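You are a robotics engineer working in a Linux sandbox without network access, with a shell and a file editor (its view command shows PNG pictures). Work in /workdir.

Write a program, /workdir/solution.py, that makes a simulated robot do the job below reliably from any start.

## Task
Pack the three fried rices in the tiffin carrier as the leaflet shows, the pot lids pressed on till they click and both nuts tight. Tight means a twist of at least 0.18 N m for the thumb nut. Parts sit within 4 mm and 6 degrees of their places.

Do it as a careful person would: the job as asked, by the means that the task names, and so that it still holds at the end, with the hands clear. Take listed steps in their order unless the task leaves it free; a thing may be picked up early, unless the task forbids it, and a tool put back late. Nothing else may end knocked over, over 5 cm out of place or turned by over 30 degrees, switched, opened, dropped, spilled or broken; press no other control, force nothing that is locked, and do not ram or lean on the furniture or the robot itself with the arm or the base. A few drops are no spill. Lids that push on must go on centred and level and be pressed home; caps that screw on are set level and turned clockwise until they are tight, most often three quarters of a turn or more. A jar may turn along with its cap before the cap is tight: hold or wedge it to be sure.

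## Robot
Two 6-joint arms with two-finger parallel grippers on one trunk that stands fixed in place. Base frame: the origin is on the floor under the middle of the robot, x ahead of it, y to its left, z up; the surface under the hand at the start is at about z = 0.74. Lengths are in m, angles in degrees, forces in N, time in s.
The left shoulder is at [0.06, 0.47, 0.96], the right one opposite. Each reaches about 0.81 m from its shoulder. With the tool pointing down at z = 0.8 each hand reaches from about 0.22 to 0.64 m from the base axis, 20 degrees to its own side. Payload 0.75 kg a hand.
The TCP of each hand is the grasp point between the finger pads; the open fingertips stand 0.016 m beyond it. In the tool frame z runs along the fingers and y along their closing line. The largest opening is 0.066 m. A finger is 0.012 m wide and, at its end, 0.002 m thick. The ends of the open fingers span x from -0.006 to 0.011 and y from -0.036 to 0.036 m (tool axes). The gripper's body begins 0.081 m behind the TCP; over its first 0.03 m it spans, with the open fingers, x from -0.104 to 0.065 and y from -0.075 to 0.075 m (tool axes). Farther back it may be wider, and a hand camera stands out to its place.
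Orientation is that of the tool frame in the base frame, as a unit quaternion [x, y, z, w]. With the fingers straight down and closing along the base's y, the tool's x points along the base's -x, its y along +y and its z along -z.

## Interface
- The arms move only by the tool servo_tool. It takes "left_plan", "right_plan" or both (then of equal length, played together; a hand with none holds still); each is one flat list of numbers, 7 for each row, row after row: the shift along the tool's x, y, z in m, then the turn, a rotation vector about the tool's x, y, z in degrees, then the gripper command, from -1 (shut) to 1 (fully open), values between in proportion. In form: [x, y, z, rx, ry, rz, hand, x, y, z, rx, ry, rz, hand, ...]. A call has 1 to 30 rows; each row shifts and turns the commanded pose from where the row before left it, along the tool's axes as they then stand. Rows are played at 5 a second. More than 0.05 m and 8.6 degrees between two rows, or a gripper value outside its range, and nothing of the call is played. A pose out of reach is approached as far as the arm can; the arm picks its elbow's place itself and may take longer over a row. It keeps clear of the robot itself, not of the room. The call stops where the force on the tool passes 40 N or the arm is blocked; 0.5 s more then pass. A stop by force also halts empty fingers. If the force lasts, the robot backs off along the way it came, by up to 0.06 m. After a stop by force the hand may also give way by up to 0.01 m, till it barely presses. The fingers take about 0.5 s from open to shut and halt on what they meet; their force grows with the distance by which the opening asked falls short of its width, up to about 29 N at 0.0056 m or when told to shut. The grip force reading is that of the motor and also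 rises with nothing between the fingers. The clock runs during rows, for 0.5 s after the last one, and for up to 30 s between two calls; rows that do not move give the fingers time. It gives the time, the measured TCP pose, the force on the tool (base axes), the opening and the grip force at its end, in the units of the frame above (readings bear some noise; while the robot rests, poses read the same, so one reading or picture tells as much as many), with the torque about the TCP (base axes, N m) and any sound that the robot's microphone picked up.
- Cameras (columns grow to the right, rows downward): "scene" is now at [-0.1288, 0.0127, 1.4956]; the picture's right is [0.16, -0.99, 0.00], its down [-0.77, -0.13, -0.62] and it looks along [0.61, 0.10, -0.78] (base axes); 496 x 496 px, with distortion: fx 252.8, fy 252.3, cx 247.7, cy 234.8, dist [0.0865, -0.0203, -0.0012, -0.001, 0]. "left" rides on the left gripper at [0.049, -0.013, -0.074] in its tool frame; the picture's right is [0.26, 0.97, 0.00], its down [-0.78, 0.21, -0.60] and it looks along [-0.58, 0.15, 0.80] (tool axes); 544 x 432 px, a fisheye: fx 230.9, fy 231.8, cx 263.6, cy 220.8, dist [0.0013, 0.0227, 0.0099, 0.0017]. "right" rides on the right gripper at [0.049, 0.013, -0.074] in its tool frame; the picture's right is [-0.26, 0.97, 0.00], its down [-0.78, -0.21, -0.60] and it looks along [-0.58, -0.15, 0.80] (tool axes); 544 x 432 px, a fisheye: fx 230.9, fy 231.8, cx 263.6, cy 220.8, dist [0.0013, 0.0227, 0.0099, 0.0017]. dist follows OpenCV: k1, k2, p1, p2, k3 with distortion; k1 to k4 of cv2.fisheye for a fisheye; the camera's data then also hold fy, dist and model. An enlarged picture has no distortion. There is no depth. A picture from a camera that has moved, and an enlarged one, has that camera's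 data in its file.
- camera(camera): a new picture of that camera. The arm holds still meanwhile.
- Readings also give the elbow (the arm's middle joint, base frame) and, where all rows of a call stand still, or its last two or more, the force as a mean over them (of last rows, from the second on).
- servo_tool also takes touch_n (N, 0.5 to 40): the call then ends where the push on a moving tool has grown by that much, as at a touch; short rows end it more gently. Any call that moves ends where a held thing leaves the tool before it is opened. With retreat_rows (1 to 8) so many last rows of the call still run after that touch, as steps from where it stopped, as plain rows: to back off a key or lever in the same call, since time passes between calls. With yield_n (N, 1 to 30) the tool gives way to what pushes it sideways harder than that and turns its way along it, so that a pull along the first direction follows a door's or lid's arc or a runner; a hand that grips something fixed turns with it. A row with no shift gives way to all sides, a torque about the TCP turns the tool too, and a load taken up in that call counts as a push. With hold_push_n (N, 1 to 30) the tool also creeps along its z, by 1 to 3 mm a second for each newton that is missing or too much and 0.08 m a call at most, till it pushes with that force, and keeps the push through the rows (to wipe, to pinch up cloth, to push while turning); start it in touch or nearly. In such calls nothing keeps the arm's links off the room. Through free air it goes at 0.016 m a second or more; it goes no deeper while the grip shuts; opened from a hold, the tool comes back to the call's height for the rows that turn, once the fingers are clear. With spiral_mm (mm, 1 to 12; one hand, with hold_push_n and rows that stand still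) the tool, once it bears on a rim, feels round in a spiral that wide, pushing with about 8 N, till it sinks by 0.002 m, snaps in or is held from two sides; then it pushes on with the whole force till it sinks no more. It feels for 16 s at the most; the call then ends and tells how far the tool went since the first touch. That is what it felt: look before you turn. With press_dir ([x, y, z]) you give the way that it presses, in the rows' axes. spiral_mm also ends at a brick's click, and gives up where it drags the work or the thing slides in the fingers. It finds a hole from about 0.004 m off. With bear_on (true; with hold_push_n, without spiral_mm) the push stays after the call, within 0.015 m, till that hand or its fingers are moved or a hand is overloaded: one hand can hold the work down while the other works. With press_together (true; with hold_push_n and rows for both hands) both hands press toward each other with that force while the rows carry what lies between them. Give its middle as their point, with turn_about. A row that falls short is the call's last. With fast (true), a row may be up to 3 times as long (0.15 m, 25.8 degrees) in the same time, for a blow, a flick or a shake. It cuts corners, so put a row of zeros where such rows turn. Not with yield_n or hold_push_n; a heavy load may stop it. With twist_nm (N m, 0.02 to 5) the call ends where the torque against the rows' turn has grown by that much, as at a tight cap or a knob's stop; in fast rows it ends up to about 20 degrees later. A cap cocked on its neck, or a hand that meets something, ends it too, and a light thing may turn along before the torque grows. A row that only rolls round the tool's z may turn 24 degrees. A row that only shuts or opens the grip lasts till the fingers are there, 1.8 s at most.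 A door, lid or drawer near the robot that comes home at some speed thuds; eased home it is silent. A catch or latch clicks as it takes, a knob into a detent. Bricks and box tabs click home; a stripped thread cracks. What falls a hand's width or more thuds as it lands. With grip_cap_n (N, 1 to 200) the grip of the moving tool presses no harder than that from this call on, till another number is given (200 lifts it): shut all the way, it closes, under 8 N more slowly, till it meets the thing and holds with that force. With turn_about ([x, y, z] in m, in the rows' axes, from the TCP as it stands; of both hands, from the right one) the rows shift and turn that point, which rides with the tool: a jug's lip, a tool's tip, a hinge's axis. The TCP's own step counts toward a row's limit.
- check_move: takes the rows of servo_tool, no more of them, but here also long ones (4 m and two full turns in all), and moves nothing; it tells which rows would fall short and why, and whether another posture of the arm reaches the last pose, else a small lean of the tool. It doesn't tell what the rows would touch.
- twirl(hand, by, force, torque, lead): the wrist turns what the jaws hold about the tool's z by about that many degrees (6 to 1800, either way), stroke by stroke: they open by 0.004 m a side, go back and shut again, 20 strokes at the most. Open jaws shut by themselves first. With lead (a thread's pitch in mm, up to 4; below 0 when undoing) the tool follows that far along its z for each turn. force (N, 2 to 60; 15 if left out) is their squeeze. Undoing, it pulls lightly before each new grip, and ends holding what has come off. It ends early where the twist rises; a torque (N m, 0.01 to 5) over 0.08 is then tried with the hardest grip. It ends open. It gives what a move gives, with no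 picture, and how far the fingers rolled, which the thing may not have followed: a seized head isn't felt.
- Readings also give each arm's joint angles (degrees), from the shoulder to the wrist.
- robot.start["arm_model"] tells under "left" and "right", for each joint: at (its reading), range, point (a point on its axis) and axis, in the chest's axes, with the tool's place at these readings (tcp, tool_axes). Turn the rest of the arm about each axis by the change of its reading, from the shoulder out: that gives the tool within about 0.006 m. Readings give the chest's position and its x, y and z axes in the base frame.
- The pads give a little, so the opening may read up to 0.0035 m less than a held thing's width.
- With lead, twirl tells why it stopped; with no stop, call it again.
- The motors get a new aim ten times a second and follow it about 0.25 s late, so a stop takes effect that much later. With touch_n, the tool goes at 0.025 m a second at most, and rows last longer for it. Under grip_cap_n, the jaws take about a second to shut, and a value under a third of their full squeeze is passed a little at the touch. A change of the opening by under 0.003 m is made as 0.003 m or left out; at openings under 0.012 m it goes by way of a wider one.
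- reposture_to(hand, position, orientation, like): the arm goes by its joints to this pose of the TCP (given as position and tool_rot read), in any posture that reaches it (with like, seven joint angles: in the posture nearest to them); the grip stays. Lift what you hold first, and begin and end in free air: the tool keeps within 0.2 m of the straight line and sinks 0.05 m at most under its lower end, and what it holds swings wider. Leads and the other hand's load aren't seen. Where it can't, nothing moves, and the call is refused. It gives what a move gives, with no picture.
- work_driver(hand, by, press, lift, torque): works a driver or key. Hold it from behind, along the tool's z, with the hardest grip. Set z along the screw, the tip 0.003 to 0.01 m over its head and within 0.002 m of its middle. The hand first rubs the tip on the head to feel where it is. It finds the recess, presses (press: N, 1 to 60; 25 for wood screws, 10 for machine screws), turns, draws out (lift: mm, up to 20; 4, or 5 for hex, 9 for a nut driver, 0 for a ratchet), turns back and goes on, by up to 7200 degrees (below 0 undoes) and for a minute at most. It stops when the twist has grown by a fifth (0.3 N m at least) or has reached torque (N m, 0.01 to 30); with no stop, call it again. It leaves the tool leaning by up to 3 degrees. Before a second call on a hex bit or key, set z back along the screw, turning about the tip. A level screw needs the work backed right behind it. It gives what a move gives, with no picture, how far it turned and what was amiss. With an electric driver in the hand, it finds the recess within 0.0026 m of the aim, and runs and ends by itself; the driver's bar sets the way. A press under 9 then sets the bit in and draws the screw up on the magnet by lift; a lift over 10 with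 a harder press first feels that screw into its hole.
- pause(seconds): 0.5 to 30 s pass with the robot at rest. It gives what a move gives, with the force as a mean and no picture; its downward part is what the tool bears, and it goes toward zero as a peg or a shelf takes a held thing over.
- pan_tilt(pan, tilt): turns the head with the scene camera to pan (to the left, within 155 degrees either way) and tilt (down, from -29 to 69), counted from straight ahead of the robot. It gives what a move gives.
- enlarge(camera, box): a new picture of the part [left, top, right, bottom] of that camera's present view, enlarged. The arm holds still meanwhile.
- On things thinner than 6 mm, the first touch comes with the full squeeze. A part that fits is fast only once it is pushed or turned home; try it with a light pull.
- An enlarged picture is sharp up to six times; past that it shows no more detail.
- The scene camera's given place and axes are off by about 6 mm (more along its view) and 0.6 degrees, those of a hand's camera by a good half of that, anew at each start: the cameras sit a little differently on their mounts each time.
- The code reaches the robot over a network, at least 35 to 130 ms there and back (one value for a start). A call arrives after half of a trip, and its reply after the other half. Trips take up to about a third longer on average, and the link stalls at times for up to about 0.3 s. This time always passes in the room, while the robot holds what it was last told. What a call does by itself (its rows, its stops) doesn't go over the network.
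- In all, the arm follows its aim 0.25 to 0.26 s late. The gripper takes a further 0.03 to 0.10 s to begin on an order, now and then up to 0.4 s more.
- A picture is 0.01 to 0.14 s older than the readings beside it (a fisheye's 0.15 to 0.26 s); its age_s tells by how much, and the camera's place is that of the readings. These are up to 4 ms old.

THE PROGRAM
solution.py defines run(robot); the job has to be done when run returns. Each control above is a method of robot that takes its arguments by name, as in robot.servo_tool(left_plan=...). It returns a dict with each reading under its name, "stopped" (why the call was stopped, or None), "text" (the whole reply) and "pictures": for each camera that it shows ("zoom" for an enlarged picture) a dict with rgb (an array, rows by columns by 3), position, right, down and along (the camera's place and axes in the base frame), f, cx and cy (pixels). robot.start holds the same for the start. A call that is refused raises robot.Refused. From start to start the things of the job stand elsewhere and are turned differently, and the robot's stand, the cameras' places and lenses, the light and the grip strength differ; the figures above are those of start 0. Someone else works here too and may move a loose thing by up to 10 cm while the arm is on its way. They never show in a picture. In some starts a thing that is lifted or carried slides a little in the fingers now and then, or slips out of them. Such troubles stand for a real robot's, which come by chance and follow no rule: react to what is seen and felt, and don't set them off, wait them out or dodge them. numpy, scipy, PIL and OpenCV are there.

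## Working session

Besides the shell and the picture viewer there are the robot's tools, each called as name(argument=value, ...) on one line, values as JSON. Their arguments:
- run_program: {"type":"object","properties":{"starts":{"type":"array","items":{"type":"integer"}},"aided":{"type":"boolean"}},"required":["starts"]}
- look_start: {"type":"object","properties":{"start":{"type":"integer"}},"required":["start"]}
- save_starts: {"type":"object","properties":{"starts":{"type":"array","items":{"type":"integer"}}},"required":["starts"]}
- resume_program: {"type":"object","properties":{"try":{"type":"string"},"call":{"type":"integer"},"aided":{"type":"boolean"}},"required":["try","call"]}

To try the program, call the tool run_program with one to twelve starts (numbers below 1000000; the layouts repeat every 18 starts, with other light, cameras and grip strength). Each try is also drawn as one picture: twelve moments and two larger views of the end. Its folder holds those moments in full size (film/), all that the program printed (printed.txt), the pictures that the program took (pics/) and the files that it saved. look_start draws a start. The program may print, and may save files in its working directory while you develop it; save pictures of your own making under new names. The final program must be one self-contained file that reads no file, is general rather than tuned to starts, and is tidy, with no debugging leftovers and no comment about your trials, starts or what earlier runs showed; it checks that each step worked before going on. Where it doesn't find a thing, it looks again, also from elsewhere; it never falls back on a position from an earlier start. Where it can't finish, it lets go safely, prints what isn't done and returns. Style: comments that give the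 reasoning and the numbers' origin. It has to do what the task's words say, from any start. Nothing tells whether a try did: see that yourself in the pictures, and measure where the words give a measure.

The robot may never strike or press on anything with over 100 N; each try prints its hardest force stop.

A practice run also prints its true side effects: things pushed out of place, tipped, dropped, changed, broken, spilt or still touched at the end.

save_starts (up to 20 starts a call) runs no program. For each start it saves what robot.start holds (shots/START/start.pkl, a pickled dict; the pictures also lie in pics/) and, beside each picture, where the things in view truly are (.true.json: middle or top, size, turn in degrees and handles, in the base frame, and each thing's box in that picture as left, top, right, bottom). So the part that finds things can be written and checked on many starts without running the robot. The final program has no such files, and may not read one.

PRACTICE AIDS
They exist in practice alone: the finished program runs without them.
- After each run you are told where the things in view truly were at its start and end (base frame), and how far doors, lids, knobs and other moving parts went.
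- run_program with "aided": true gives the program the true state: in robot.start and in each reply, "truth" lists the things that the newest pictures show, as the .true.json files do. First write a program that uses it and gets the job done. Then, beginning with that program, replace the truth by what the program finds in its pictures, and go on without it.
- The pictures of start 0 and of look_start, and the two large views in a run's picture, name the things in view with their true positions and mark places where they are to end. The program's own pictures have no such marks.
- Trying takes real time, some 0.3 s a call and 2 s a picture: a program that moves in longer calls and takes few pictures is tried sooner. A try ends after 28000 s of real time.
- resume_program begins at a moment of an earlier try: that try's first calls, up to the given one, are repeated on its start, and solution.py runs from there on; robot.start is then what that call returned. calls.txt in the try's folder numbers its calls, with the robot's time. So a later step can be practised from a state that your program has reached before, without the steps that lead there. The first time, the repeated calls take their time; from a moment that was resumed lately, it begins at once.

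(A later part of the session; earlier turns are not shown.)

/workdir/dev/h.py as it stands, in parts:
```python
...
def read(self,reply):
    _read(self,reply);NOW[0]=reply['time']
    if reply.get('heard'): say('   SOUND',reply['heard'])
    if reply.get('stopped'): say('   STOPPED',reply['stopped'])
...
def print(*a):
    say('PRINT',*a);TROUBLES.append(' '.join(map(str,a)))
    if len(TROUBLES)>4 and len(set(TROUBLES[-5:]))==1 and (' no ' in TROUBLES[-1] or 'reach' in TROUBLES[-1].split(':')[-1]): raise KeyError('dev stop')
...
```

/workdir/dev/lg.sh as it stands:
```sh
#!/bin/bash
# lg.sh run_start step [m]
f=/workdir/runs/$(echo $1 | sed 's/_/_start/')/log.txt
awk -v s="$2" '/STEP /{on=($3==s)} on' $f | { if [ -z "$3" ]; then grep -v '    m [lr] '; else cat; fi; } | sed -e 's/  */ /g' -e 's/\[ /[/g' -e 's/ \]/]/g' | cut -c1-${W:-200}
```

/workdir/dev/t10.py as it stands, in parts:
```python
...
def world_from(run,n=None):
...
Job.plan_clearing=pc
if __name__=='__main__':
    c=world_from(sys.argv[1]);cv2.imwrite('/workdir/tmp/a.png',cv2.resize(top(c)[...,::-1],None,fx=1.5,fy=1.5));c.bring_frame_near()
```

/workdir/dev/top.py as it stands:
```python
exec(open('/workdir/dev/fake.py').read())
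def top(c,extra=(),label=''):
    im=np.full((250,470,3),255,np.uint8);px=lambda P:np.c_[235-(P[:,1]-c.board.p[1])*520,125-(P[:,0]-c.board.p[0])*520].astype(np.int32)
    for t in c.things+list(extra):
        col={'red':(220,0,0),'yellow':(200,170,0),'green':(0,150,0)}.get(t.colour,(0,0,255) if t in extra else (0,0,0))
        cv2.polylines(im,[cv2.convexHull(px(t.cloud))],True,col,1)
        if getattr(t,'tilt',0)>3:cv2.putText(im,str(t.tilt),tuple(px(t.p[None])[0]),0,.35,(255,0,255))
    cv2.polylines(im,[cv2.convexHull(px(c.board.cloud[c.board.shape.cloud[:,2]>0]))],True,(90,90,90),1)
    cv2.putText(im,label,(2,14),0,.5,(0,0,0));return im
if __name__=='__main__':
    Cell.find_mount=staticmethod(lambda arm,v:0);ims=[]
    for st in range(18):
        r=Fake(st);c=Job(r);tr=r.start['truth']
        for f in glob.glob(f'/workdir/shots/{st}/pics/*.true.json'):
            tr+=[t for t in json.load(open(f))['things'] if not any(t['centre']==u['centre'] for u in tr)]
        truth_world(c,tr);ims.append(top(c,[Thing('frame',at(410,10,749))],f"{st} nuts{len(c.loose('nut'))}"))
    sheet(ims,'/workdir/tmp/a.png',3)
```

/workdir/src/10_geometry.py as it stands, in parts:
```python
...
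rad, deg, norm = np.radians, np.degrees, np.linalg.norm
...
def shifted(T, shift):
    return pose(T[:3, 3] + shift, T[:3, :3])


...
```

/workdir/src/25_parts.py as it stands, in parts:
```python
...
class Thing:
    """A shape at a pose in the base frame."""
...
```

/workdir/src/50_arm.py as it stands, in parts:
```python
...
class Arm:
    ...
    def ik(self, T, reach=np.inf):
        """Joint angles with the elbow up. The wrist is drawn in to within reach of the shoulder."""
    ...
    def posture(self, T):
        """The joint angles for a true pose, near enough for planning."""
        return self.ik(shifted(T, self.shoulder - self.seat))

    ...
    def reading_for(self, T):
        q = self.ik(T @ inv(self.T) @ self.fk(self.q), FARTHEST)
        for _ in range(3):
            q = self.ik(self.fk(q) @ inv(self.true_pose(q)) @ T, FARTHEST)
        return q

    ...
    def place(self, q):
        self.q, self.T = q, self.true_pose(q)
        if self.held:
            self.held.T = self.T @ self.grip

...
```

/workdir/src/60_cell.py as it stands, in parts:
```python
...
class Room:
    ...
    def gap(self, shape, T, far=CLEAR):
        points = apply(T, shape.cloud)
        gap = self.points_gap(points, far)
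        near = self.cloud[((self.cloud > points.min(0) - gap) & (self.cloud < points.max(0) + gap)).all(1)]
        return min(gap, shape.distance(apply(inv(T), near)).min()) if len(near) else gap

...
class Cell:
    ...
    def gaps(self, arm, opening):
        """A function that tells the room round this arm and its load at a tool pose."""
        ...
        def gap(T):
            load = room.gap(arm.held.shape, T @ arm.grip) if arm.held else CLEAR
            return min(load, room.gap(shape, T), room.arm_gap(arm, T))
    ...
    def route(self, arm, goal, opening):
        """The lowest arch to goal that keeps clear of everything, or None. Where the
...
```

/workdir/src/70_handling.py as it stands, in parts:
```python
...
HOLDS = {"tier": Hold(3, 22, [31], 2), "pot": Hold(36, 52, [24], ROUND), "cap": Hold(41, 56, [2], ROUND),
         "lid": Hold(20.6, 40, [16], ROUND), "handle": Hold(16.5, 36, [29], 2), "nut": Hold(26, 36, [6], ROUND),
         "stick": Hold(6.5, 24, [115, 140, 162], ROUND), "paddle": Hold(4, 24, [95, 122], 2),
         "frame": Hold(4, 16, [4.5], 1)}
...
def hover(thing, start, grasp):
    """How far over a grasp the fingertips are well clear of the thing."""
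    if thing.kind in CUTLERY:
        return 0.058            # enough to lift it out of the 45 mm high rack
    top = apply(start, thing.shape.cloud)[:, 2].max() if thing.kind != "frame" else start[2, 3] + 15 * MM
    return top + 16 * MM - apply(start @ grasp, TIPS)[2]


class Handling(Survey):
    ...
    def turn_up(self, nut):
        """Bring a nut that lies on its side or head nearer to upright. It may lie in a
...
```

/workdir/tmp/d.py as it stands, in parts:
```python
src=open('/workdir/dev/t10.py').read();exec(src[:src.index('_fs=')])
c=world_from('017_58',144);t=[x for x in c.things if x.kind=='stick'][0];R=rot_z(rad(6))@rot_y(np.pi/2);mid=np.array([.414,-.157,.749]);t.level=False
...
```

```bash
cd /workdir; grep -H PRINT runs/019*/log.txt | sed 's/runs.019_start//;s/.log.txt//' | cut -c1-200; grep -H TIGHTEN runs/019*/log.txt | sed 's/runs.019_start//;s/.log.txt//' | cut -c1-200
```

```text
180:[141] PRINT bringing the frame within reach: the lid is caught on something
180:[1786] PRINT The carrier is packed.
182:[785] PRINT the left nut: the right arm: stopped in row 5 (right hand): the held thing left the tool; the commanded pose is now the measured one
182:[1672] PRINT The carrier is packed.
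183:[529] PRINT the yellow pot: the yellow pot is not seen where it was
183:[1377] PRINT the right nut: the nut is not found
183:[2072] PRINT The carrier is packed.
185:[495] PRINT the yellow pot's lid: the cap is held so that it cannot be put in its place
185:[1093] PRINT the right nut: the nut lies the other way round
185:[1110] PRINT the right nut: the nut is not seen where it was
185:[1183] PRINT the right nut: the nut lies where no hand can get at it
185:[1265] PRINT the right nut: the nut lies where no hand can get at it
185:[1370] PRINT the right nut: the right arm: stopped in row 5 (right hand): the force on the tool passed its limit at 50 N (the readings are from after the stop); the commanded pose is now the measu
185:[1464] PRINT the right nut: the nut is not seen where it was
185:[1784] PRINT the right nut: the nut is not seen where it was
185:[2080] PRINT the right nut: the right arm: stopped in row 7 (right hand): the force on the tool passed its limit at 40 N (the readings are from after the stop); the commanded pose is now the measu
185:[2214] PRINT the right nut: the nut is not seen where it was
185:[2222] PRINT Not done: the right nut, the first chopstick, the second chopstick, the paddle
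186:[1524] PRINT The carrier is packed.
189:[1433] PRINT the right nut: the nut does not go on its rod
189:[1934] PRINT The carrier is packed.
190:[140] PRINT bringing the frame within reach: the red tier seems to have been moved
190:[1932] PRINT The carrier is packed.
192:[1790] PRINT The carrier is packed.
194:[698] PRINT the handle: the handle does not go in
194:[1671] PRINT The carrier is packed.
195:[122] PRINT bringing the frame within reach: the lid is not seen where it was
195:[176] PRINT bringing the frame within reach: the lid is caught on something
195:[220] PRINT bringing the frame within reach: the lid is caught on something
195:[1006] PRINT the left nut: the right arm: stopped in row 7 (right hand): the held thing left the tool; the commanded pose is now the measured one
195:[1317] PRINT the left nut: the nut does not go on its rod
195:[2184] PRINT The carrier is packed.
196:[134] PRINT bringing the frame within reach: the cap is not seen where it was
196:[1195] PRINT the left nut: the nut does not go on its rod
196:[2005] PRINT The carrier is packed.
197:[1546] PRINT The carrier is packed.
180:[1184] TIGHTEN True [0.32, 0.27, 0.29, 0.24, 0.2, 0.2, 0.16, 0.15, 0.21, 0.07, 0.08, 0.01, 0.24, 0.28, 0.3, 0.35]
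180:[1570] TIGHTEN True [0.26, 0.28, 0.23, 0.22, 0.18, 0.18, 0.11, 0.11, 0.07, 0.23, 0.3, 0.34]
182:[1097] TIGHTEN True [0.29, 0.29, 0.23, 0.24, 0.23, 0.2, 0.17, 0.13, 0.08, 0.16, 0.22, 0.25, 0.3, 0.39]
182:[1400] TIGHTEN True [0.36]
183:[1373] TIGHTEN True [0.19, 0.19, 0.22, 0.22, 0.22, 0.25, 0.27, 0.29, 0.31, 0.3]
183:[1800] TIGHTEN True [0.14, 0.15, 0.15, 0.13, 0.11, 0.06, 0.18, 0.25, 0.26, 0.25, 0.28, 0.28, 0.34]
185:[1074] TIGHTEN True [0.26, 0.22, 0.21, 0.19, 0.23, 0.15, 0.17, 0.09, 0.1, 0.2, 0.23, 0.28, 0.25, 0.35]
186:[1073] TIGHTEN True [0.21, 0.21, 0.24, 0.23, 0.32, 0.29, 0.3, 0.35]
186:[1275] TIGHTEN True [0.25, 0.25, 0.31, 0.29, 0.33]
189:[1115] TIGHTEN False [0.04, 0.08, 0.09, 0.05, 0.07, 0.07, 0.07, 0.06, 0.03, 0.02, 0.07]
189:[1151] TIGHTEN True [0.26, 0.29, 0.32, 0.33]
189:[1728] TIGHTEN True [0.29, 0.25, 0.29, 0.31, 0.36]
190:[1325] TIGHTEN True [0.13, 0.18, 0.09, 0.06, 0.29, 0.3, 0.37]
190:[1719] TIGHTEN True [0.3, 0.33]
192:[1171] TIGHTEN True [0.26, 0.24, 0.24, 0.25, 0.18, 0.12, 0.11, 0.03, 0.12, 0.35]
192:[1536] TIGHTEN True [0.12, 0.28, 0.31, 0.36]
194:[1158] TIGHTEN True [0.15, 0.16, 0.19, 0.22, 0.26, 0.27, 0.28, 0.29, 0.35]
194:[1402] TIGHTEN True [0.15, 0.19, 0.25, 0.26, 0.31, 0.29, 0.35]
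195:[1678] TIGHTEN True [0.29, 0.31, 0.27, 0.22, 0.26, 0.18, 0.2, 0.15, 0.11, 0.13, 0.11, 0.0, 0.11, 0.27, 0.31, 0.33]
195:[1973] TIGHTEN True [0.07, 0.15, 0.26, 0.27, 0.3, 0.29, 0.34]
196:[1514] TIGHTEN True [0.34]
196:[1747] TIGHTEN False [0.08, 0.06, 0.06, 0.08, 0.01, 0.04, 0.03, 0.05, 0.03, 0.02, 0.04]
196:[1784] TIGHTEN True [0.18, 0.24, 0.2, 0.24, 0.27, 0.26, 0.32, 0.35]
197:[1004] TIGHTEN True [0.1, 0.2, 0.28, 0.3, 0.34]
197:[1292] TIGHTEN True [0.21, 0.27, 0.25, 0.26, 0.32, 0.31, 0.33]
```

```bash
cd /workdir && W=210 dev/lg.sh 019_185 0 | tail -32;  W=210 dev/lg.sh 019_185 14 m | head -120
```

```text
[0] STEP 0 finding the parts
[0] SURVEY
[13] find frame 0.71 [497.1 31.4 749.] y0 t0
[13] find red tier 0.60 [636.4 336.3 748.1] y86 t8
[13] find yellow tier 0.79 [451.4 -268.9 749.] y-0 t0
[13] find green tier 0.69 [434.5 333.3 749.] y13 t0
[13] find lid 0.74 [356.2 -133.6 749.] y-0 t0
[13] find handle 0.75 [526.5 -118.6 749.] y90 t0
[13] find stick 0.65 [591.5 -273.8 749.] y-0 t0
[13] find stick 0.65 [591.5 -273.8 749.] y-0 t0
[13] find stick 0.46 [591.1 -223.5 749.] y-0 t0
[13] find stick 0.46 [591.1 -223.5 749.] y-0 t0
[13] find paddle 0.62 [588.5 -323.8 749.] y0 t0
[13] find paddle 0.62 [588.5 -323.8 749.] y0 t0
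[13] find red pot 0.55 [539.5 164. 749.] y0 t0
[13] find yellow pot 0.70 [351.1 137. 749.] y-0 t0
[13] find green pot 0.58 [414.1 166.2 749.] y0 t0
[13] find cap 0.90 [354.7 48.6 749.] y-0 t0
[13] find cap 0.89 [331.5 -19.4 749.] y-0 t0
[13] find cap 0.85 [287.6 47.7 749.] y-0 t0
[13] find nut 0.74 [314.9 -332.6 749.] y-0 t0
[13] find nut 0.15 [587.3 -120.3 763.6] y89 t97
[49] L1 l sc0.71 d[1.7 2.4 2.3][-1.9 1.1 1.5]
[53] L2 l sc0.70 d[0.2 0.2 -0.6][0.2 0.2 0.]
[64] L3 r sc0.79 d[0.4 1.4 2.2][3.2 1.5 0.8]
[67] L4 r sc0.78 d[-0.4 0.1 -0.5][-0.2 -0.1 -0.]
[80] L5 r sc0.73 d[1.8 -1.7 -1.9][0.2 0.7 -0.1]
[80] find nut 0.60 [626.3 -299.6 747.5] y1 t55
[80] find nut 0.53 [626.5 -299.7 748.1] y2 t58
[80] cpu 81 missing []
[1078] STEP 14 the right nut
[1078] FETCH nut [0. -76. 174.8] 0.032
[1078] TURN_UP nut
[1078] GRAB right nut [-7.3 -10.9 17.8] [-0. -0.7 0.7]
[1078] q [2. 67. 45. 47. 72. -15.] lean 70.0
[1087] m l n24 e[-2.5 0. -2.7][-1.5 -0.6 0.2] F[0.5 1. 1.] w34.2 
[1093] m r n24 e[-4. -1.3 -9.5][-0.4 1.2 -0.] F[-12. 0.4 2.2] w35.7 
[1093] L122 r sc0.57 d[-1.4 1.1 -1.1][0. 0.4 -0.9] | nut 0.69/171 [-0.8 -1.3 -0.7] y-0.1 t54.4
[1093] PRINT the right nut: the nut lies the other way round
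[1093] FETCH nut [0. -76. 174.8] 0.032
[1093] TURN_UP nut
[1093] GRAB right nut [-10.6 10.7 6.6] [0. -0.7 0.7]
[1093] q [2. 67. 47. 47. 73. 163.] lean 114.0
[1110] m r n48 e[-1.3 -0.4 -7.1][0.1 0.4 0.2] F[9.4 0.2 -0.8] w35.7 
[1110] L123 r sc0.42 d[0.3 -0.1 1.5][-0.2 -0.2 0.6] | nut 0.33/426 [1.7 -0.2 1.2] y-8.4 t128.3
[1110] L124 r sc0.42 d[-0.5 0.3 -0.7][0.1 -0. -0.1] | nut 0.31/422 [1.9 -0.5 1.4] y-4.3 t127.2
[1110] PRINT the right nut: the nut is not seen where it was
[1110] FREE_HANDS
[1113] m r n3 e[-3.2 -0.5 -10.8][-0. 1. 0.2] F[-1.7 -0.5 -2.] w35.7 touch 
[1113] SURVEY nut
[1128] m r n45 e[-0.9 -1.5 0.8][0.4 -1.1 -0.1] F[0.4 1. -0.8] w35.7 
[1128] LOSE nut
[1128] find nut 0.12 [375.2 -52.3 927.1] y-4 t0
[1128] find nut 0.14 [701.8 -425.7 745.2] y-2 t44
[1128] find nut 0.17 [703.4 -426.9 744.4] y-1 t41
[1156] m l n24 e[0.7 1.7 -5.6][0.6 0.4 -0.1] F[4.3 -3.9 0.8] w66.0 
[1156] L125 l sc0.64 d[-2.2 -3.7 -0.9][-0.3 -0.4 -0.3]
[1156] find nut 0.22 [282.5 47.5 744.9] y178 t43
[1156] find nut 0.22 [388.1 -356.2 751.1] y-91 t18
[1176] m l n24 e[-1.4 1.2 -2.][-0.8 -0.5 -0.1] F[2.7 0. 0.6] w66.0 
[1183] m r n25 e[0.4 -2.5 -4.5][-0.7 0.3 -0.1] F[-5.9 -5.4 -0.5] w65.8 
[1183] L126 r sc0.70 d[0.4 0.9 1.2][0.1 0. 0.3]
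[1183] find nut 0.45 [628. -299.3 746.8] y8 t52
[1183] find nut 0.35 [625.6 -294.3 746.] y23 t27
[1183] find nut 0.57 [628.5 -298.9 746.8] y1 t52
[1183] find nut 0.17 [624.2 -281.1 751.1] y-78 t18
[1183] cpu 53 missing []
[1183] FETCH nut [0. -76. 174.8] 0.032
[1183] TURN_UP nut
[1183] PRINT the right nut: the nut lies where no hand can get at it
[1183] FREE_HANDS
[1201] m r n3 e[-1.1 -1.4 -11.6][-1.1 1. 0.] F[-0.9 0.4 -0.7] w65.8 touch 
[1201] SURVEY nut
[1208] m r n25 e[-1. 0.8 0.9][0.4 -0.4 -0.] F[1.5 -2.3 0.2] w65.8 
[1208] LOSE nut
[1208] find nut 0.12 [375.2 -52.3 927.1] y-4 t0
[1208] find nut 0.13 [701.7 -425.2 745.2] y-2 t45
[1208] find nut 0.17 [703.7 -426.2 744.2] y17 t41
[1233] m l n24 e[2.8 1.8 -3.1][0.9 -0. 0.3] F[-0.6 -0.4 1.3] w66.0 
[1233] L127 l sc0.65 d[-0. -0.2 0.3][-0.2 -0.1 -0.1]
[1233] find nut 0.31 [395.6 -382.9 742.1] y-1 t18
[1233] find nut 0.36 [397.4 -382.8 742.1] y-116 t18
[1233] find nut 0.37 [392. -391.4 742.2] y-0 t19
[1233] find nut 0.28 [396.8 -365.6 751.1] y-71 t19
[1259] m l n24 e[-0.9 1.7 -0.5][-0.9 0. 0.1] F[2.4 -0.3 1.4] w66.0 
[1265] m r n25 e[0.3 -1.3 -3.9][-0.7 -0. -0.1] F[5.6 4.8 3.1] w65.8 
[1265] L128 r sc0.70 d[-0.1 -0.3 0.4][-0. 0.2 0.]
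[1265] find nut 0.43 [624.8 -295.7 747.8] y-3 t57
[1265] find nut 0.29 [626. -293.3 747.6] y47 t24
[1265] find nut 0.44 [630.7 -300.1 746.7] y1 t51
[1265] find nut 0.21 [629.2 -301.1 743.5] y31 t31
[1265] cpu 53 missing []
[1265] FETCH nut [0. -76. 174.8] 0.032
[1265] TURN_UP nut
[1265] PRINT the right nut: the nut lies where no hand can get at it
[1265] FREE_HANDS
[1284] m r n3 e[-3. -2.6 -15.1][-1.2 1.4 -0.1] F[1.3 -0.1 -1.8] w65.8 touch 
[1284] SURVEY nut
[1290] m r n25 e[0.3 -1. -0.2][0.7 -0.3 0.1] F[2.6 -0.8 1.7] w65.8 
[1290] LOSE nut
[1290] find nut 0.12 [414.9 49.5 933.2] y0 t0
[1290] find nut 0.14 [701.6 -425.6 745.2] y-1 t45
[1290] find nut 0.17 [703.7 -426.1 744.2] y-18 t40
[1316] m l n24 e[0.4 0.5 -5.2][0.9 0.2 -0.2] F[2.4 -1. 2.] w66.0 
[1316] L129 l sc0.66 d[-0.1 -0.1 0.1][-0. 0. 0.1]
[1316] find nut 0.19 [292.2 118.2 753.9] y-180 t43
[1316] find nut 0.30 [386.8 -384.6 742.2] y-90 t19
[1316] find nut 0.32 [386.7 -382.4 742.2] y-1 t18
[1316] find nut 0.32 [386.6 -382.9 742.1] y-46 t18
[1340] m l n24 e[-3.6 -1.2 -1.3][-0.7 -0.2 -0.] F[0.5 -0.1 -0.3] w66.0 
[1347] m r n25 e[-1. -2.5 -6.7][-0.9 0.4 -0.1] F[2.3 0.6 -0.4] w65.8 
[1347] L130 r sc0.71 d[0.2 0.2 -0.6][0.1 0. -0.]
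[1347] find nut 0.36 [620.4 -288.1 756.9] y-10 t57
[1347] find nut 0.36 [288.9 -244.7 747.6] y-160 t34
[1347] find nut 0.44 [628.8 -299.2 746.7] y7 t52
[1347] find nut 0.19 [631.8 -301.9 743.6] y29 t32
[1347] cpu 50 missing []
[1347] FETCH nut [0. -76. 174.8] 0.032
[1347] TURN_UP nut
[1347] GRAB right nut [-11.9 -8.9 13.8] [0. -0.7 0.7]
[1347] q [3. 66. 47. 45. 72. 165.] lean 63.0
[1370] STOPPED stopped in row 5 (right hand): the force on the tool passed its limit at 50 N (the readings are from after the stop); the commanded pose is now the measured one
[1370] PRINT the right nut: the right arm: stopped in row 5 (right hand): the force on the tool passed its limit at 50 N (the readings are from after the stop); the commanded pose is now the measured one
[1370] FREE_HANDS
[1372] m r n3 e[-2.2 -0.9 -13.9][-0.7 1.8 -0.8] F[4. -1.4 -2.2] w35.7 touch 
[1372] SURVEY None
[1385] m r n39 e[-3.3 9.5 7.3][-0. -0.1 -1.3] F[3.4 -0.7 2.4] w35.7 
[1385] LOSE stick
[1385] LOSE stick
[1385] LOSE paddle
[1385] find stick 0.02 [590.5 -273.6 749.] y-0 t0
[1385] find stick 0.02 [590.5 -273.6 749.] y-0 t0
[1385] find stick 0.27 [326.7 -163.8 750.5] y96 t87
[1385] find stick 0.24 [220.4 -146. 793.7] y81 t106
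[1385] find stick 0.02 [590.5 -273.6 749.] y-0 t0
[1385] find stick 0.02 [590.5 -273.6 749.] y-0 t0
[1385] find stick 0.27 [326.7 -163.8 750.5] y96 t87
[1385] find stick 0.24 [220.4 -146. 793.7] y81 t106
[1385] find paddle 0.09 [588. -324.3 749.] y0 t0
[1385] find paddle 0.09 [588. -324.3 749.] y0 t0
[1385] find paddle 0.35 [244.5 -216. 748.7] y-88 t93
[1422] m l n24 e[1.2 2.2 -6.3][0.9 0.6 -0.] F[-1.7 1.4 -0.5] w66.0 
[1422] L131 l sc0.46 d[-0.4 2.1 0.5][0.1 0.6 0.9]
[1422] find stick 0.06 [590.5 -223.6 749.] y-0 t0
[1422] find stick 0.06 [590.5 -223.6 749.] y-0 t0
[1422] find stick 0.50 [636.2 -353.8 751.1] y-167 t89
[1422] find stick 0.29 [592.1 -386.4 750.5] y134 t76
[1422] find stick 0.06 [590.5 -223.6 749.] y-0 t0
[1422] find stick 0.06 [590.5 -223.6 749.] y-0 t0
[1422] find stick 0.45 [635.4 -400.2 741.5] y174 t85
```

```bash
cd /workdir && python -c "
from PIL import Image
import numpy as np
ims=[Image.open(f'runs/019_start185/L{n:03d}.jpg') for n in (122,123,130)]
w=Image.new('RGB',(max(ims[0].width+ims[2].width,ims[1].width),ims[0].height+ims[1].height));w.paste(ims[0],(0,0));w.paste(ims[2],(ims[0].width,0));w.paste(ims[1],(0,ims[0].height));w.save('tmp/a.png');print(w.size)"; awk '$2>1340 && $2<1390' runs/019_start185/calls.txt | head -20; ls runs/019_start185/pics | tail -5;  ls runs/019_start185/pics | wc -l
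```

```text
(2121, 1414)
641 1340.2 s servo_tool
642 1346.7 s servo_tool
643 1346.7 s camera
644 1354.4 s enlarge
645 1368.9 s servo_tool
646 1370.3 s servo_tool
647 1372.0 s servo_tool
648 1382.0 s servo_tool
649 1385.0 s servo_tool
650 1385.0 s enlarge
651 1385.2 s enlarge
652 1385.2 s enlarge
653 1385.3 s enlarge
654 1385.5 s enlarge
655 1385.5 s enlarge
656 1385.6 s enlarge
657 1385.7 s enlarge
825_zoom.png
828_scene.json
828_scene.png
829_zoom.json
829_zoom.png
610
```

View /workdir/tmp/a.png

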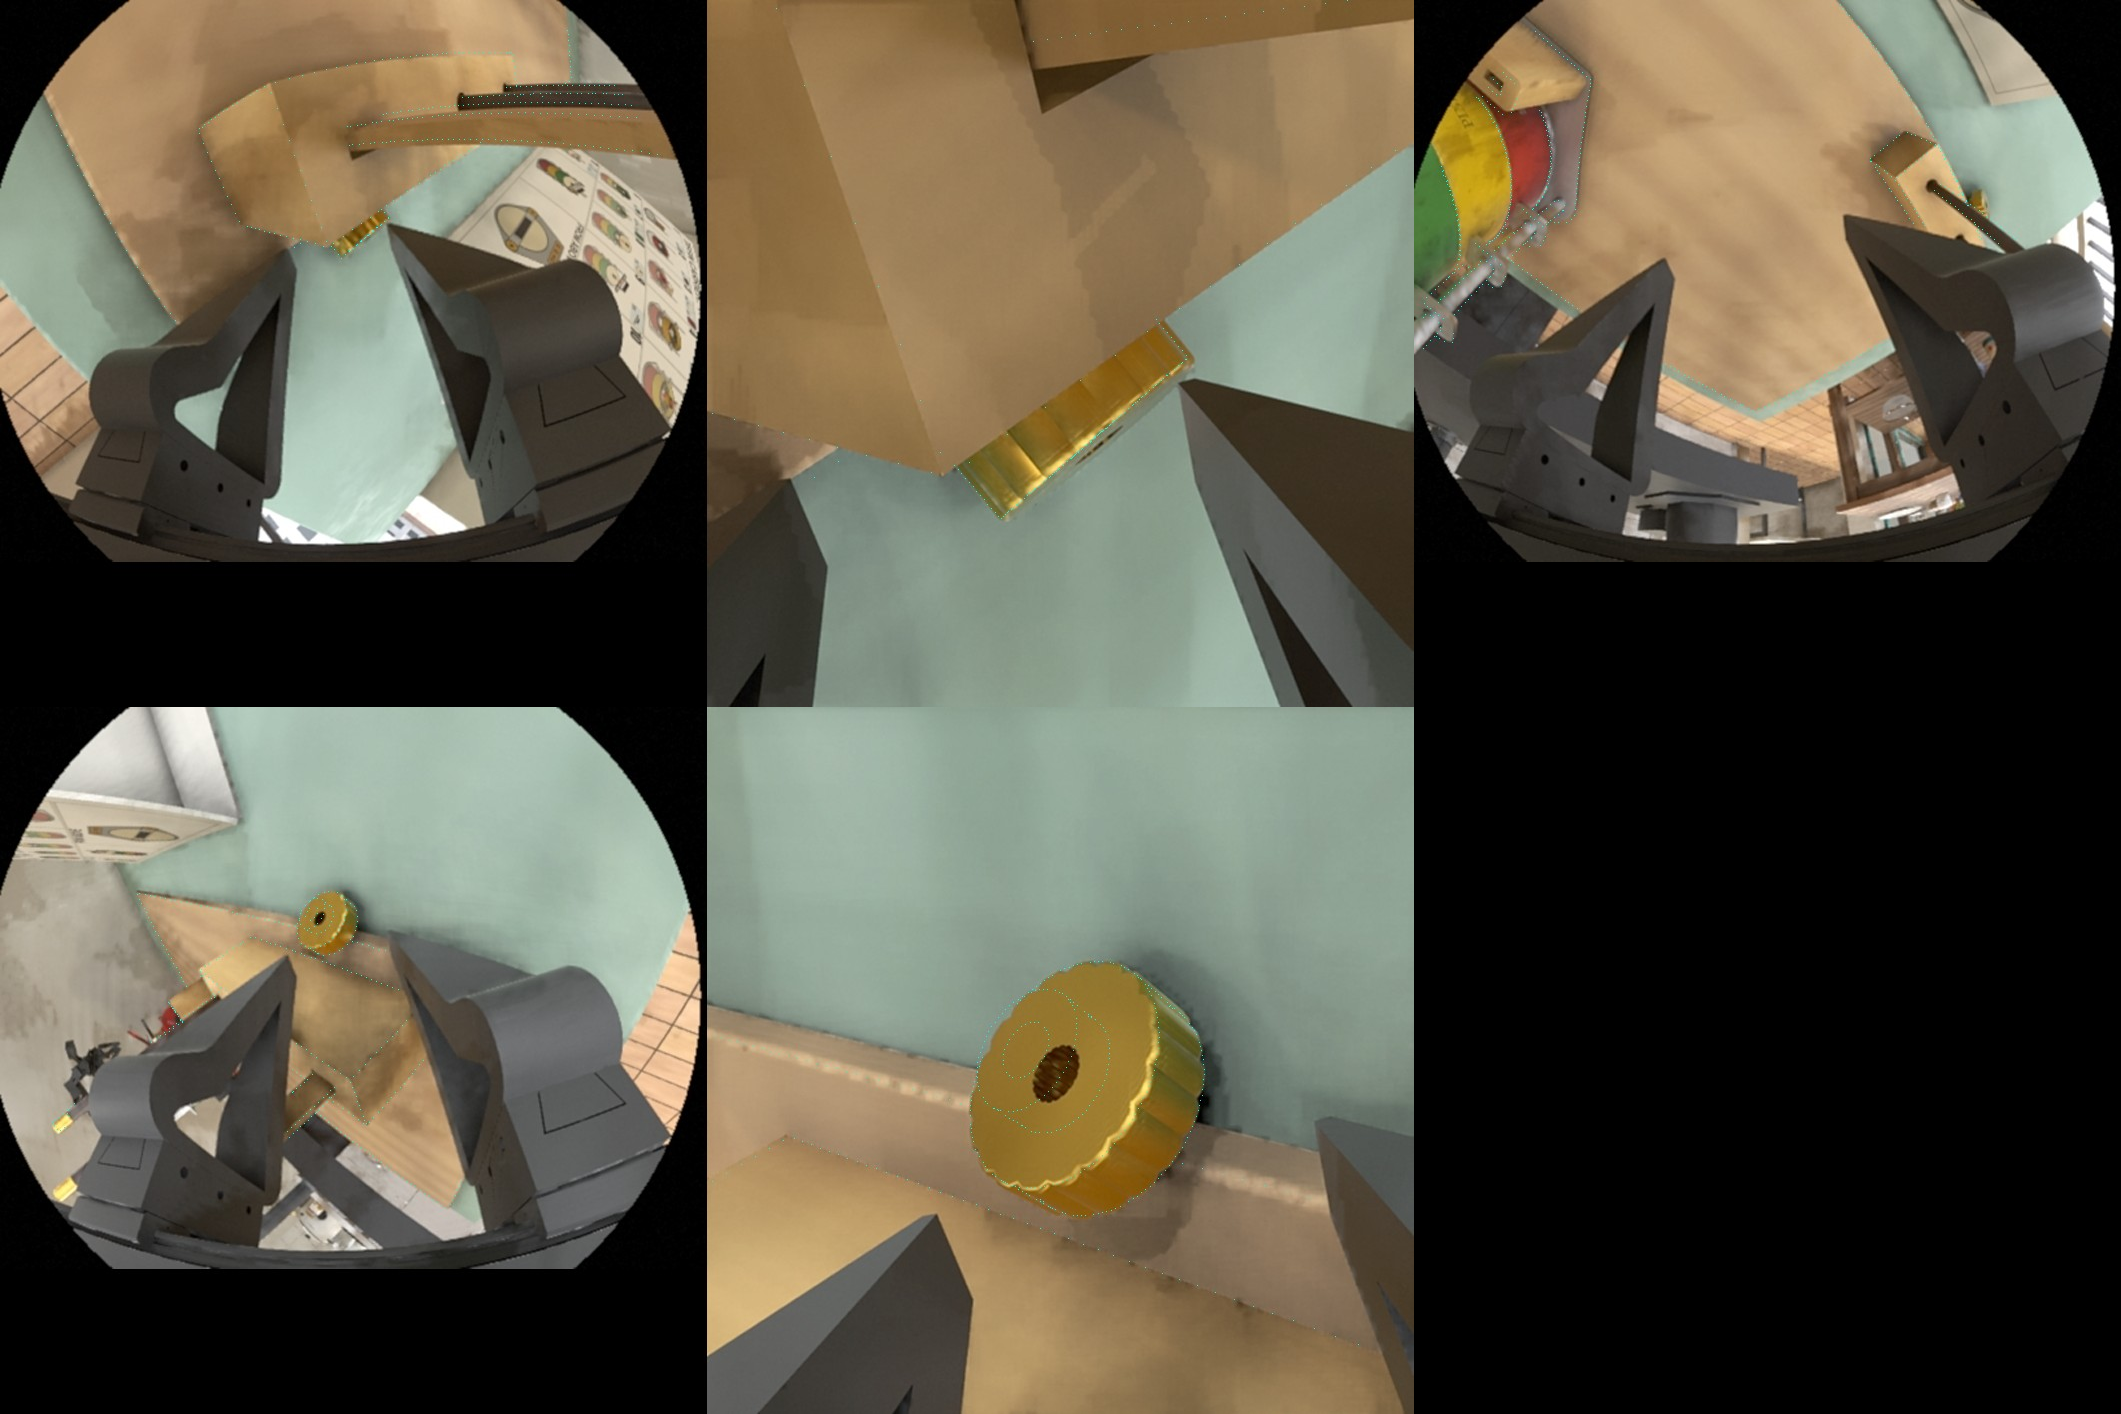

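```bash
cd /workdir && cat > dev/c1.py <<'EOF'
src=open('/workdir/dev/t10.py').read();exec(src[:src.index("if __name__=='__main__':\n    c=world_from")])
np.set_printoptions(precision=0,suppress=True,linewidth=170)
L={l[-1]:l for l in pickle.load(open('/workdir/runs/019_start185/log.pkl','rb')) if l[0]=='look'}
c=world_from('019_185',130);l=L[130];arm=c.arms[1];arm.errors=l[5];arm.mount=l[6];arm.place(l[2]);arm.width=65.8;arm.opening=66
T=[T for k,col,T,*_ in L[131][8] if k=='nut' and T[2,3]<.8][0];nut=Thing('nut',T);nut.level=False;c.things.append(nut)
print(deg(arm.q),arm.T[:3,3]*1e3,nut.p*1e3)
def take(arm,thing,grasp,side):
    hold, over = HOLDS[thing.kind], hover(thing, thing.T, grasp)
    goal=shifted(thing.T @ grasp, side * over);print('grasp',grasp[:3,3]*1e3,deg(arm.ik(thing.T@grasp)),'over',over)
    path=c.route(arm,goal,36);gap=c.gaps(arm,36)
    for i,P in enumerate(path): print(i,P[:3,3]*1e3,deg(arm.posture(P)),deg(arm.reading_for(P)),f'{gap(P)*1e3:.1f}')
    sys.exit()
c.take=take;c.turn_up(nut)
EOF
python dev/c1.py; ls runs/019_start185/pics | awk -F_ '$1>=640 && $1<=650'; ls runs/019_start185/film
```

```text
[ 37.  45.  56.  -4.  80. 158.] [ 508. -155.  879.] [ 629. -299.  747.]
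grasp [-12.  -9.  14.] [  3.  66.  47.  45.  72. 165.] over 0.029510734127730198
0 [ 479. -176.  879.] [ 35.  36.  71.  -0.  73. 156.] [ 37.  37.  71.  -4.  73. 158.] 20.0
1 [ 450. -196.  879.] [ 35.  30.  83.  -0.  68. 156.] [ 37.  30.  83.  -4.  68. 158.] 20.0
2 [ 421. -217.  879.] [ 35.  23.  94.  -0.  64. 156.] [ 37.  24.  93.  -4.  64. 158.] 20.0
3 [ 392. -237.  879.] [ 35.  18. 103.  -0.  60. 156.] [ 37.  18. 103.  -4.  60. 159.] 20.0
4 [ 363. -258.  879.] [ 35.  12. 112.  -0.  57. 156.] [ 37.  12. 111.  -4.  57. 159.] 20.0
5 [ 335. -279.  879.] [ 35.   6. 120.  -0.  55. 156.] [ 37.   6. 120.  -4.  55. 159.] 20.0
6 [ 306. -299.  879.] [ 35.   1. 127.  -0.  53. 156.] [ 37.   1. 127.  -4.  53. 159.] 20.0
7 [ 310. -301.  879.] [ 33.   2. 126.   3.  54. 155.] [ 34.   2. 126.  -1.  54. 158.] 20.0
8 [ 314. -303.  879.] [ 30.   2. 125.   7.  56. 155.] [ 31.   3. 125.   3.  55. 158.] 20.0
9 [ 318. -305.  879.] [ 27.   3. 124.  10.  57. 154.] [ 29.   3. 124.   6.  56. 157.] 20.0
10 [ 322. -307.  879.] [ 25.   4. 124.  14.  57. 154.] [ 26.   4. 123.  10.  57. 157.] 20.0
11 [ 326. -309.  879.] [ 22.   5. 123.  17.  58. 153.] [ 23.   5. 123.  13.  58. 156.] 20.0
12 [ 330. -311.  879.] [ 20.   5. 123.  21.  58. 153.] [ 21.   5. 123.  17.  58. 156.] 20.0
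13 [ 334. -314.  879.] [ 17.   6. 123.  24.  59. 152.] [ 18.   6. 123.  21.  58. 155.] 20.0
14 [ 338. -316.  879.] [ 14.   6. 124.  28.  59. 151.] [ 16.   6. 124.  25.  58. 154.] 20.0
15 [ 342. -319.  879.] [ 12.   7. 124.  32.  58. 150.] [ 13.   7. 124.  28.  58. 153.] 20.0
16 [ 346. -321.  879.] [ 10.   7. 125.  36.  58. 149.] [ 11.   7. 125.  33.  58. 152.] 20.0
17 [ 350. -324.  879.] [  7.   7. 126.  40.  58. 148.] [  8.   7. 126.  37.  57. 151.] 20.0
18 [ 354. -327.  879.] [  5.   8. 127.  45.  57. 146.] [  6.   8. 127.  41.  57. 149.] 20.0
19 [ 358. -329.  879.] [  3.   8. 129.  49.  57. 144.] [  4.   8. 129.  46.  56. 147.] 20.0
20 [ 362. -332.  879.] [  1.   8. 131.  54.  56. 142.] [  2.   8. 130.  51.  56. 144.] 20.0
21 [ 401. -332.  879.] [  1.  14. 122.  53.  58. 145.] [  2.  13. 122.  49.  58. 147.] 20.0
22 [ 440. -331.  879.] [  1.  19. 113.  51.  60. 148.] [  2.  19. 113.  48.  60. 150.] 20.0
23 [ 478. -331.  879.] [  1.  25. 103.  49.  63. 151.] [  2.  25. 103.  46.  63. 154.] 20.0
24 [ 517. -331.  879.] [  1.  31.  93.  48.  66. 155.] [  2.  30.  93.  44.  66. 158.] 20.0
25 [ 556. -330.  879.] [  1.  37.  81.  46.  70. 160.] [  2.  37.  81.  43.  69. 162.] 20.0
26 [ 594. -330.  879.] [  1.  44.  67.  45.  74. 165.] [  2.  44.  67.  41.  74. 167.] 11.1
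27 [ 633. -329.  879.] [  1.  54.  48.  43.  81. 171.] [  2.  54.  48.  40.  80. 173.] 20.0
28 [ 633. -329.  855.] [  1.  56.  50.  44.  79. 169.] [  2.  56.  50.  40.  78. 171.] 20.0
29 [ 633. -329.  832.] [  1.  58.  50.  44.  77. 167.] [  2.  58.  50.  40.  76. 169.] 16.0
30 [ 633. -329.  809.] [  1.  60.  50.  44.  75. 165.] [  2.  60.  50.  41.  75. 168.] 10.4
31 [ 633. -329.  786.] [  1.  62.  50.  45.  73. 164.] [  2.  62.  50.  41.  73. 166.] 7.4
640_zoom.json
640_zoom.png
645_zoom.json
645_zoom.png
646_zoom.json
646_zoom.png
647_zoom.json
647_zoom.png
648_zoom.json
648_zoom.png
649_zoom.json
649_zoom.png
650_zoom.json
650_zoom.png
00_0s.png
01_104s.png
02_151s.png
03_246s.png
04_351s.png
05_556s.png
06_782s.png
07_1128s.png
08_1327s.png
09_1675s.png
10_1975s.png
11_2222s.png
```

```bash
cd /workdir && python -c "
import pickle
s=pickle.load(open('shots/0/start.pkl','rb'))
m=s['arm_model']['right']
print(m.keys() if hasattr(m,'keys') else type(m))
for j in m['joints']: print(j['at'],j['range'],j['axis'])
print(s['right_joint angles'] if 'right_joint angles' in s else s.keys())
"; awk '$1>=640 && $1<=660' runs/019_start185/calls.txt; ls runs/019_start185/pics | grep -v json | tr '\n' ' ' | cut -c1-3000
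```

```text
dict_keys(['at', 'range', 'point', 'axis', 'slides', 'tcp', 'tool_axes'])
640 1326.6 s enlarge
641 1340.2 s servo_tool
642 1346.7 s servo_tool
643 1346.7 s camera
644 1354.4 s enlarge
645 1368.9 s servo_tool
646 1370.3 s servo_tool
647 1372.0 s servo_tool
648 1382.0 s servo_tool
649 1385.0 s servo_tool
650 1385.0 s enlarge
651 1385.2 s enlarge
652 1385.2 s enlarge
653 1385.3 s enlarge
654 1385.5 s enlarge
655 1385.5 s enlarge
656 1385.6 s enlarge
657 1385.7 s enlarge
658 1421.7 s servo_tool
659 1421.7 s camera
660 1457.7 s servo_tool
000_left.png 000_right.png 000_scene.png 006_scene.png 007_zoom.png 008_zoom.png 009_zoom.png 010_zoom.png 011_zoom.png 012_zoom.png 013_zoom.png 014_zoom.png 017_left.png 019_left.png 023_right.png 026_right.png 029_right.png 030_zoom.png 036_left.png 039_left.png 048_left.png 050_left.png 056_left.png 063_right.png 066_right.png 073_right.png 076_right.png 081_right.png 086_left.png 089_left.png 095_left.png 098_left.png 100_left.png 103_left.png 107_left.png 110_left.png 119_left.png 122_left.png 123_zoom.png 126_left.png 127_zoom.png 129_left.png 130_zoom.png 137_left.png 138_zoom.png 148_left.png 149_zoom.png 153_left.png 155_left.png 161_left.png 163_left.png 167_left.png 170_left.png 174_left.png 177_left.png 179_left.png 183_left.png 185_left.png 189_left.png 193_left.png 198_left.png 204_left.png 208_right.png 210_right.png 215_right.png 217_right.png 218_zoom.png 221_right.png 222_zoom.png 225_right.png 226_zoom.png 233_right.png 234_zoom.png 240_left.png 243_left.png 248_left.png 251_left.png 255_left.png 257_left.png 261_left.png 263_left.png 265_left.png 270_left.png 273_left.png 278_left.png 282_zoom.png 283_zoom.png 284_zoom.png 285_zoom.png 286_zoom.png 287_zoom.png 288_zoom.png 289_zoom.png 293_left.png 295_left.png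 300_left.png 302_left.png 306_left.png 311_left.png 317_left.png 319_left.png 321_left.png 325_left.png 327_left.png 328_zoom.png 333_left.png 334_zoom.png 340_left.png 341_zoom.png 344_left.png 345_zoom.png 350_left.png 351_zoom.png 354_left.png 356_left.png 361_left.png 363_left.png 366_left.png 371_left.png 375_left.png 381_right.png 384_right.png 389_right.png 391_right.png 398_right.png 401_right.png 406_right.png 410_right.png 412_right.png 414_right.png 418_right.png 421_right.png 425_right.png 429_right.png 431_right.png 433_right.png 437_right.png 439_right.png 440_zoom.png 444_right.png 445_zoom.png 450_right.png 451_zoom.png 453_right.png 454_zoom.png 457_right.png 458_zoom.png 464_right.png 466_right.png 473_right.png 478_left.png 479_zoom.png 480_left.png 481_zoom.png 488_left.png 492_left.png 493_zoom.png 494_right.png 495_zoom.png 497_zoom.png 498_zoom.png 502_zoom.png 503_zoom.png 507_zoom.png 508_zoom.png 512_zoom.png 513_zoom.png 517_zoom.png 518_zoom.png 523_zoom.png 524_zoom.png 527_zoom.png 528_zoom.png 533_zoom.png 534_zoom.png 536_zoom.png 537_zoom.png 543_left.png 544_zoom.png 557_left.png 558_zoom.png 569_left.png 570_zoom.png 581_left.png 582_zoom.png 594_left.png 595_zoom.png 607_left.png 608_zoom.png 628_left.png 629_zoom.png 633_right.png 634_zoom.png 637_right.png 638_zoom.png 639_right.png 640_zoom.png 645_zoom.png 646_zoom.png 647_zoom.png 648_zoom.png 649_zoom.png 650_zoom.png 651_zoom.png 652_zoom.png 654_left.png 657_right.png 658_zoom.png 662_zoom.png 663_zoom.png 664_zoom.png 665_zoom.png 666_zoom.png 667_zoom.png 668_zoom.png 669_zoom.png 671_left.png 672_zoom.png 676_right.png 677_zoom.png 680_zoom.png 681_zoom.png 682_zoom.png 683_zoom.png 684_zoom.png 685_zoom.png 686_zoom.png Traceback (most recent call last):
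  File "<string>", line 6, in <module>
    for j in m['joints']: print(j['at'],j['range'],j['axis'])
             ~^^^^^^^^^^
KeyError: 'joints'
```

```bash
cd /workdir && python -c "
import pickle
s=pickle.load(open('shots/0/start.pkl','rb'))
for h in ('left','right'):
  m=s['arm_model'][h]
  print(m['at'],m['range'],m['axis'])
print([ (k,v) for k,v in s.items() if 'joint' in k])
"; cat > tmp/q5.py <<'EOF'
import pickle,glob,numpy as np
np.set_printoptions(precision=0,suppress=True)
Q=np.degrees([l[2] for f in glob.glob('runs/01[789]*/log.pkl') for l in pickle.load(open(f,'rb')) if l[0]=='look'])
print(len(Q));print(Q.min(0),Q.max(0));print(np.percentile(np.abs(Q),[90,99,99.8],axis=0))
print((np.abs(Q[:,5])>150).sum(),(np.abs(Q[:,5])>160).sum())
EOF
python tmp/q5.py; python -c "
from PIL import Image
a=Image.open('/workdir/runs/019_start185/film/08_1327s.png');b=Image.open('/workdir/runs/019_start185/film/09_1675s.png')
w=Image.new('RGB',(a.width*2,a.height));w.paste(a,(0,0));w.paste(b,(a.width,0));w=w.resize((w.width*3//2,w.height*3//2));w.save('/workdir/tmp/a.png')"
```

```text
[49.59, 3.99, 0.0, 75.18, -0.01, 101.59, 49.53] [[-175.0, 175.0], [-104.0, 70.0], [0.0, 0.0], [2.0, 178.0], [-175.0, 175.0], [-105.0, 126.0], [-175.0, 175.0]] [[0.0, 0.0, -1.0], [0.7614, 0.6483, 0.0], [0.0, 0.0, 0.0], [0.7614, 0.6483, 0.0], [-0.6367, 0.7479, -0.1877], [0.7614, 0.6483, 0.0002], [0.0086, -0.0104, 0.9999]]
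[50.87, 11.32, 0.0, 83.67, 0.05, 85.64, 50.67] [[-175.0, 175.0], [-104.0, 70.0], [0.0, 0.0], [2.0, 178.0], [-175.0, 175.0], [-105.0, 126.0], [-175.0, 175.0]] [[0.0, 0.0, 1.0], [-0.7757, 0.6311, 0.0], [0.0, 0.0, 0.0], [-0.7757, 0.6311, 0.0], [0.6287, 0.7727, -0.087], [-0.7756, 0.6312, 0.0009], [-0.0076, -0.008, -0.9999]]
[('left_joint angles', [49.6, 4.0, 0.0, 75.2, 0.0, 101.6, 49.5]), ('right_joint angles', [50.9, 11.3, 0.0, 83.7, 0.0, 85.6, 50.7])]
4056
[ -73.  -16.   15.  -77.    9. -156.] [ 73.  67. 146.  88. 106. 164.]
[[ 60.  49. 111.  32.  87. 106.]
 [ 69.  58. 134.  59.  95. 150.]
 [ 72.  63. 142.  76.  99. 157.]]
40 3
```

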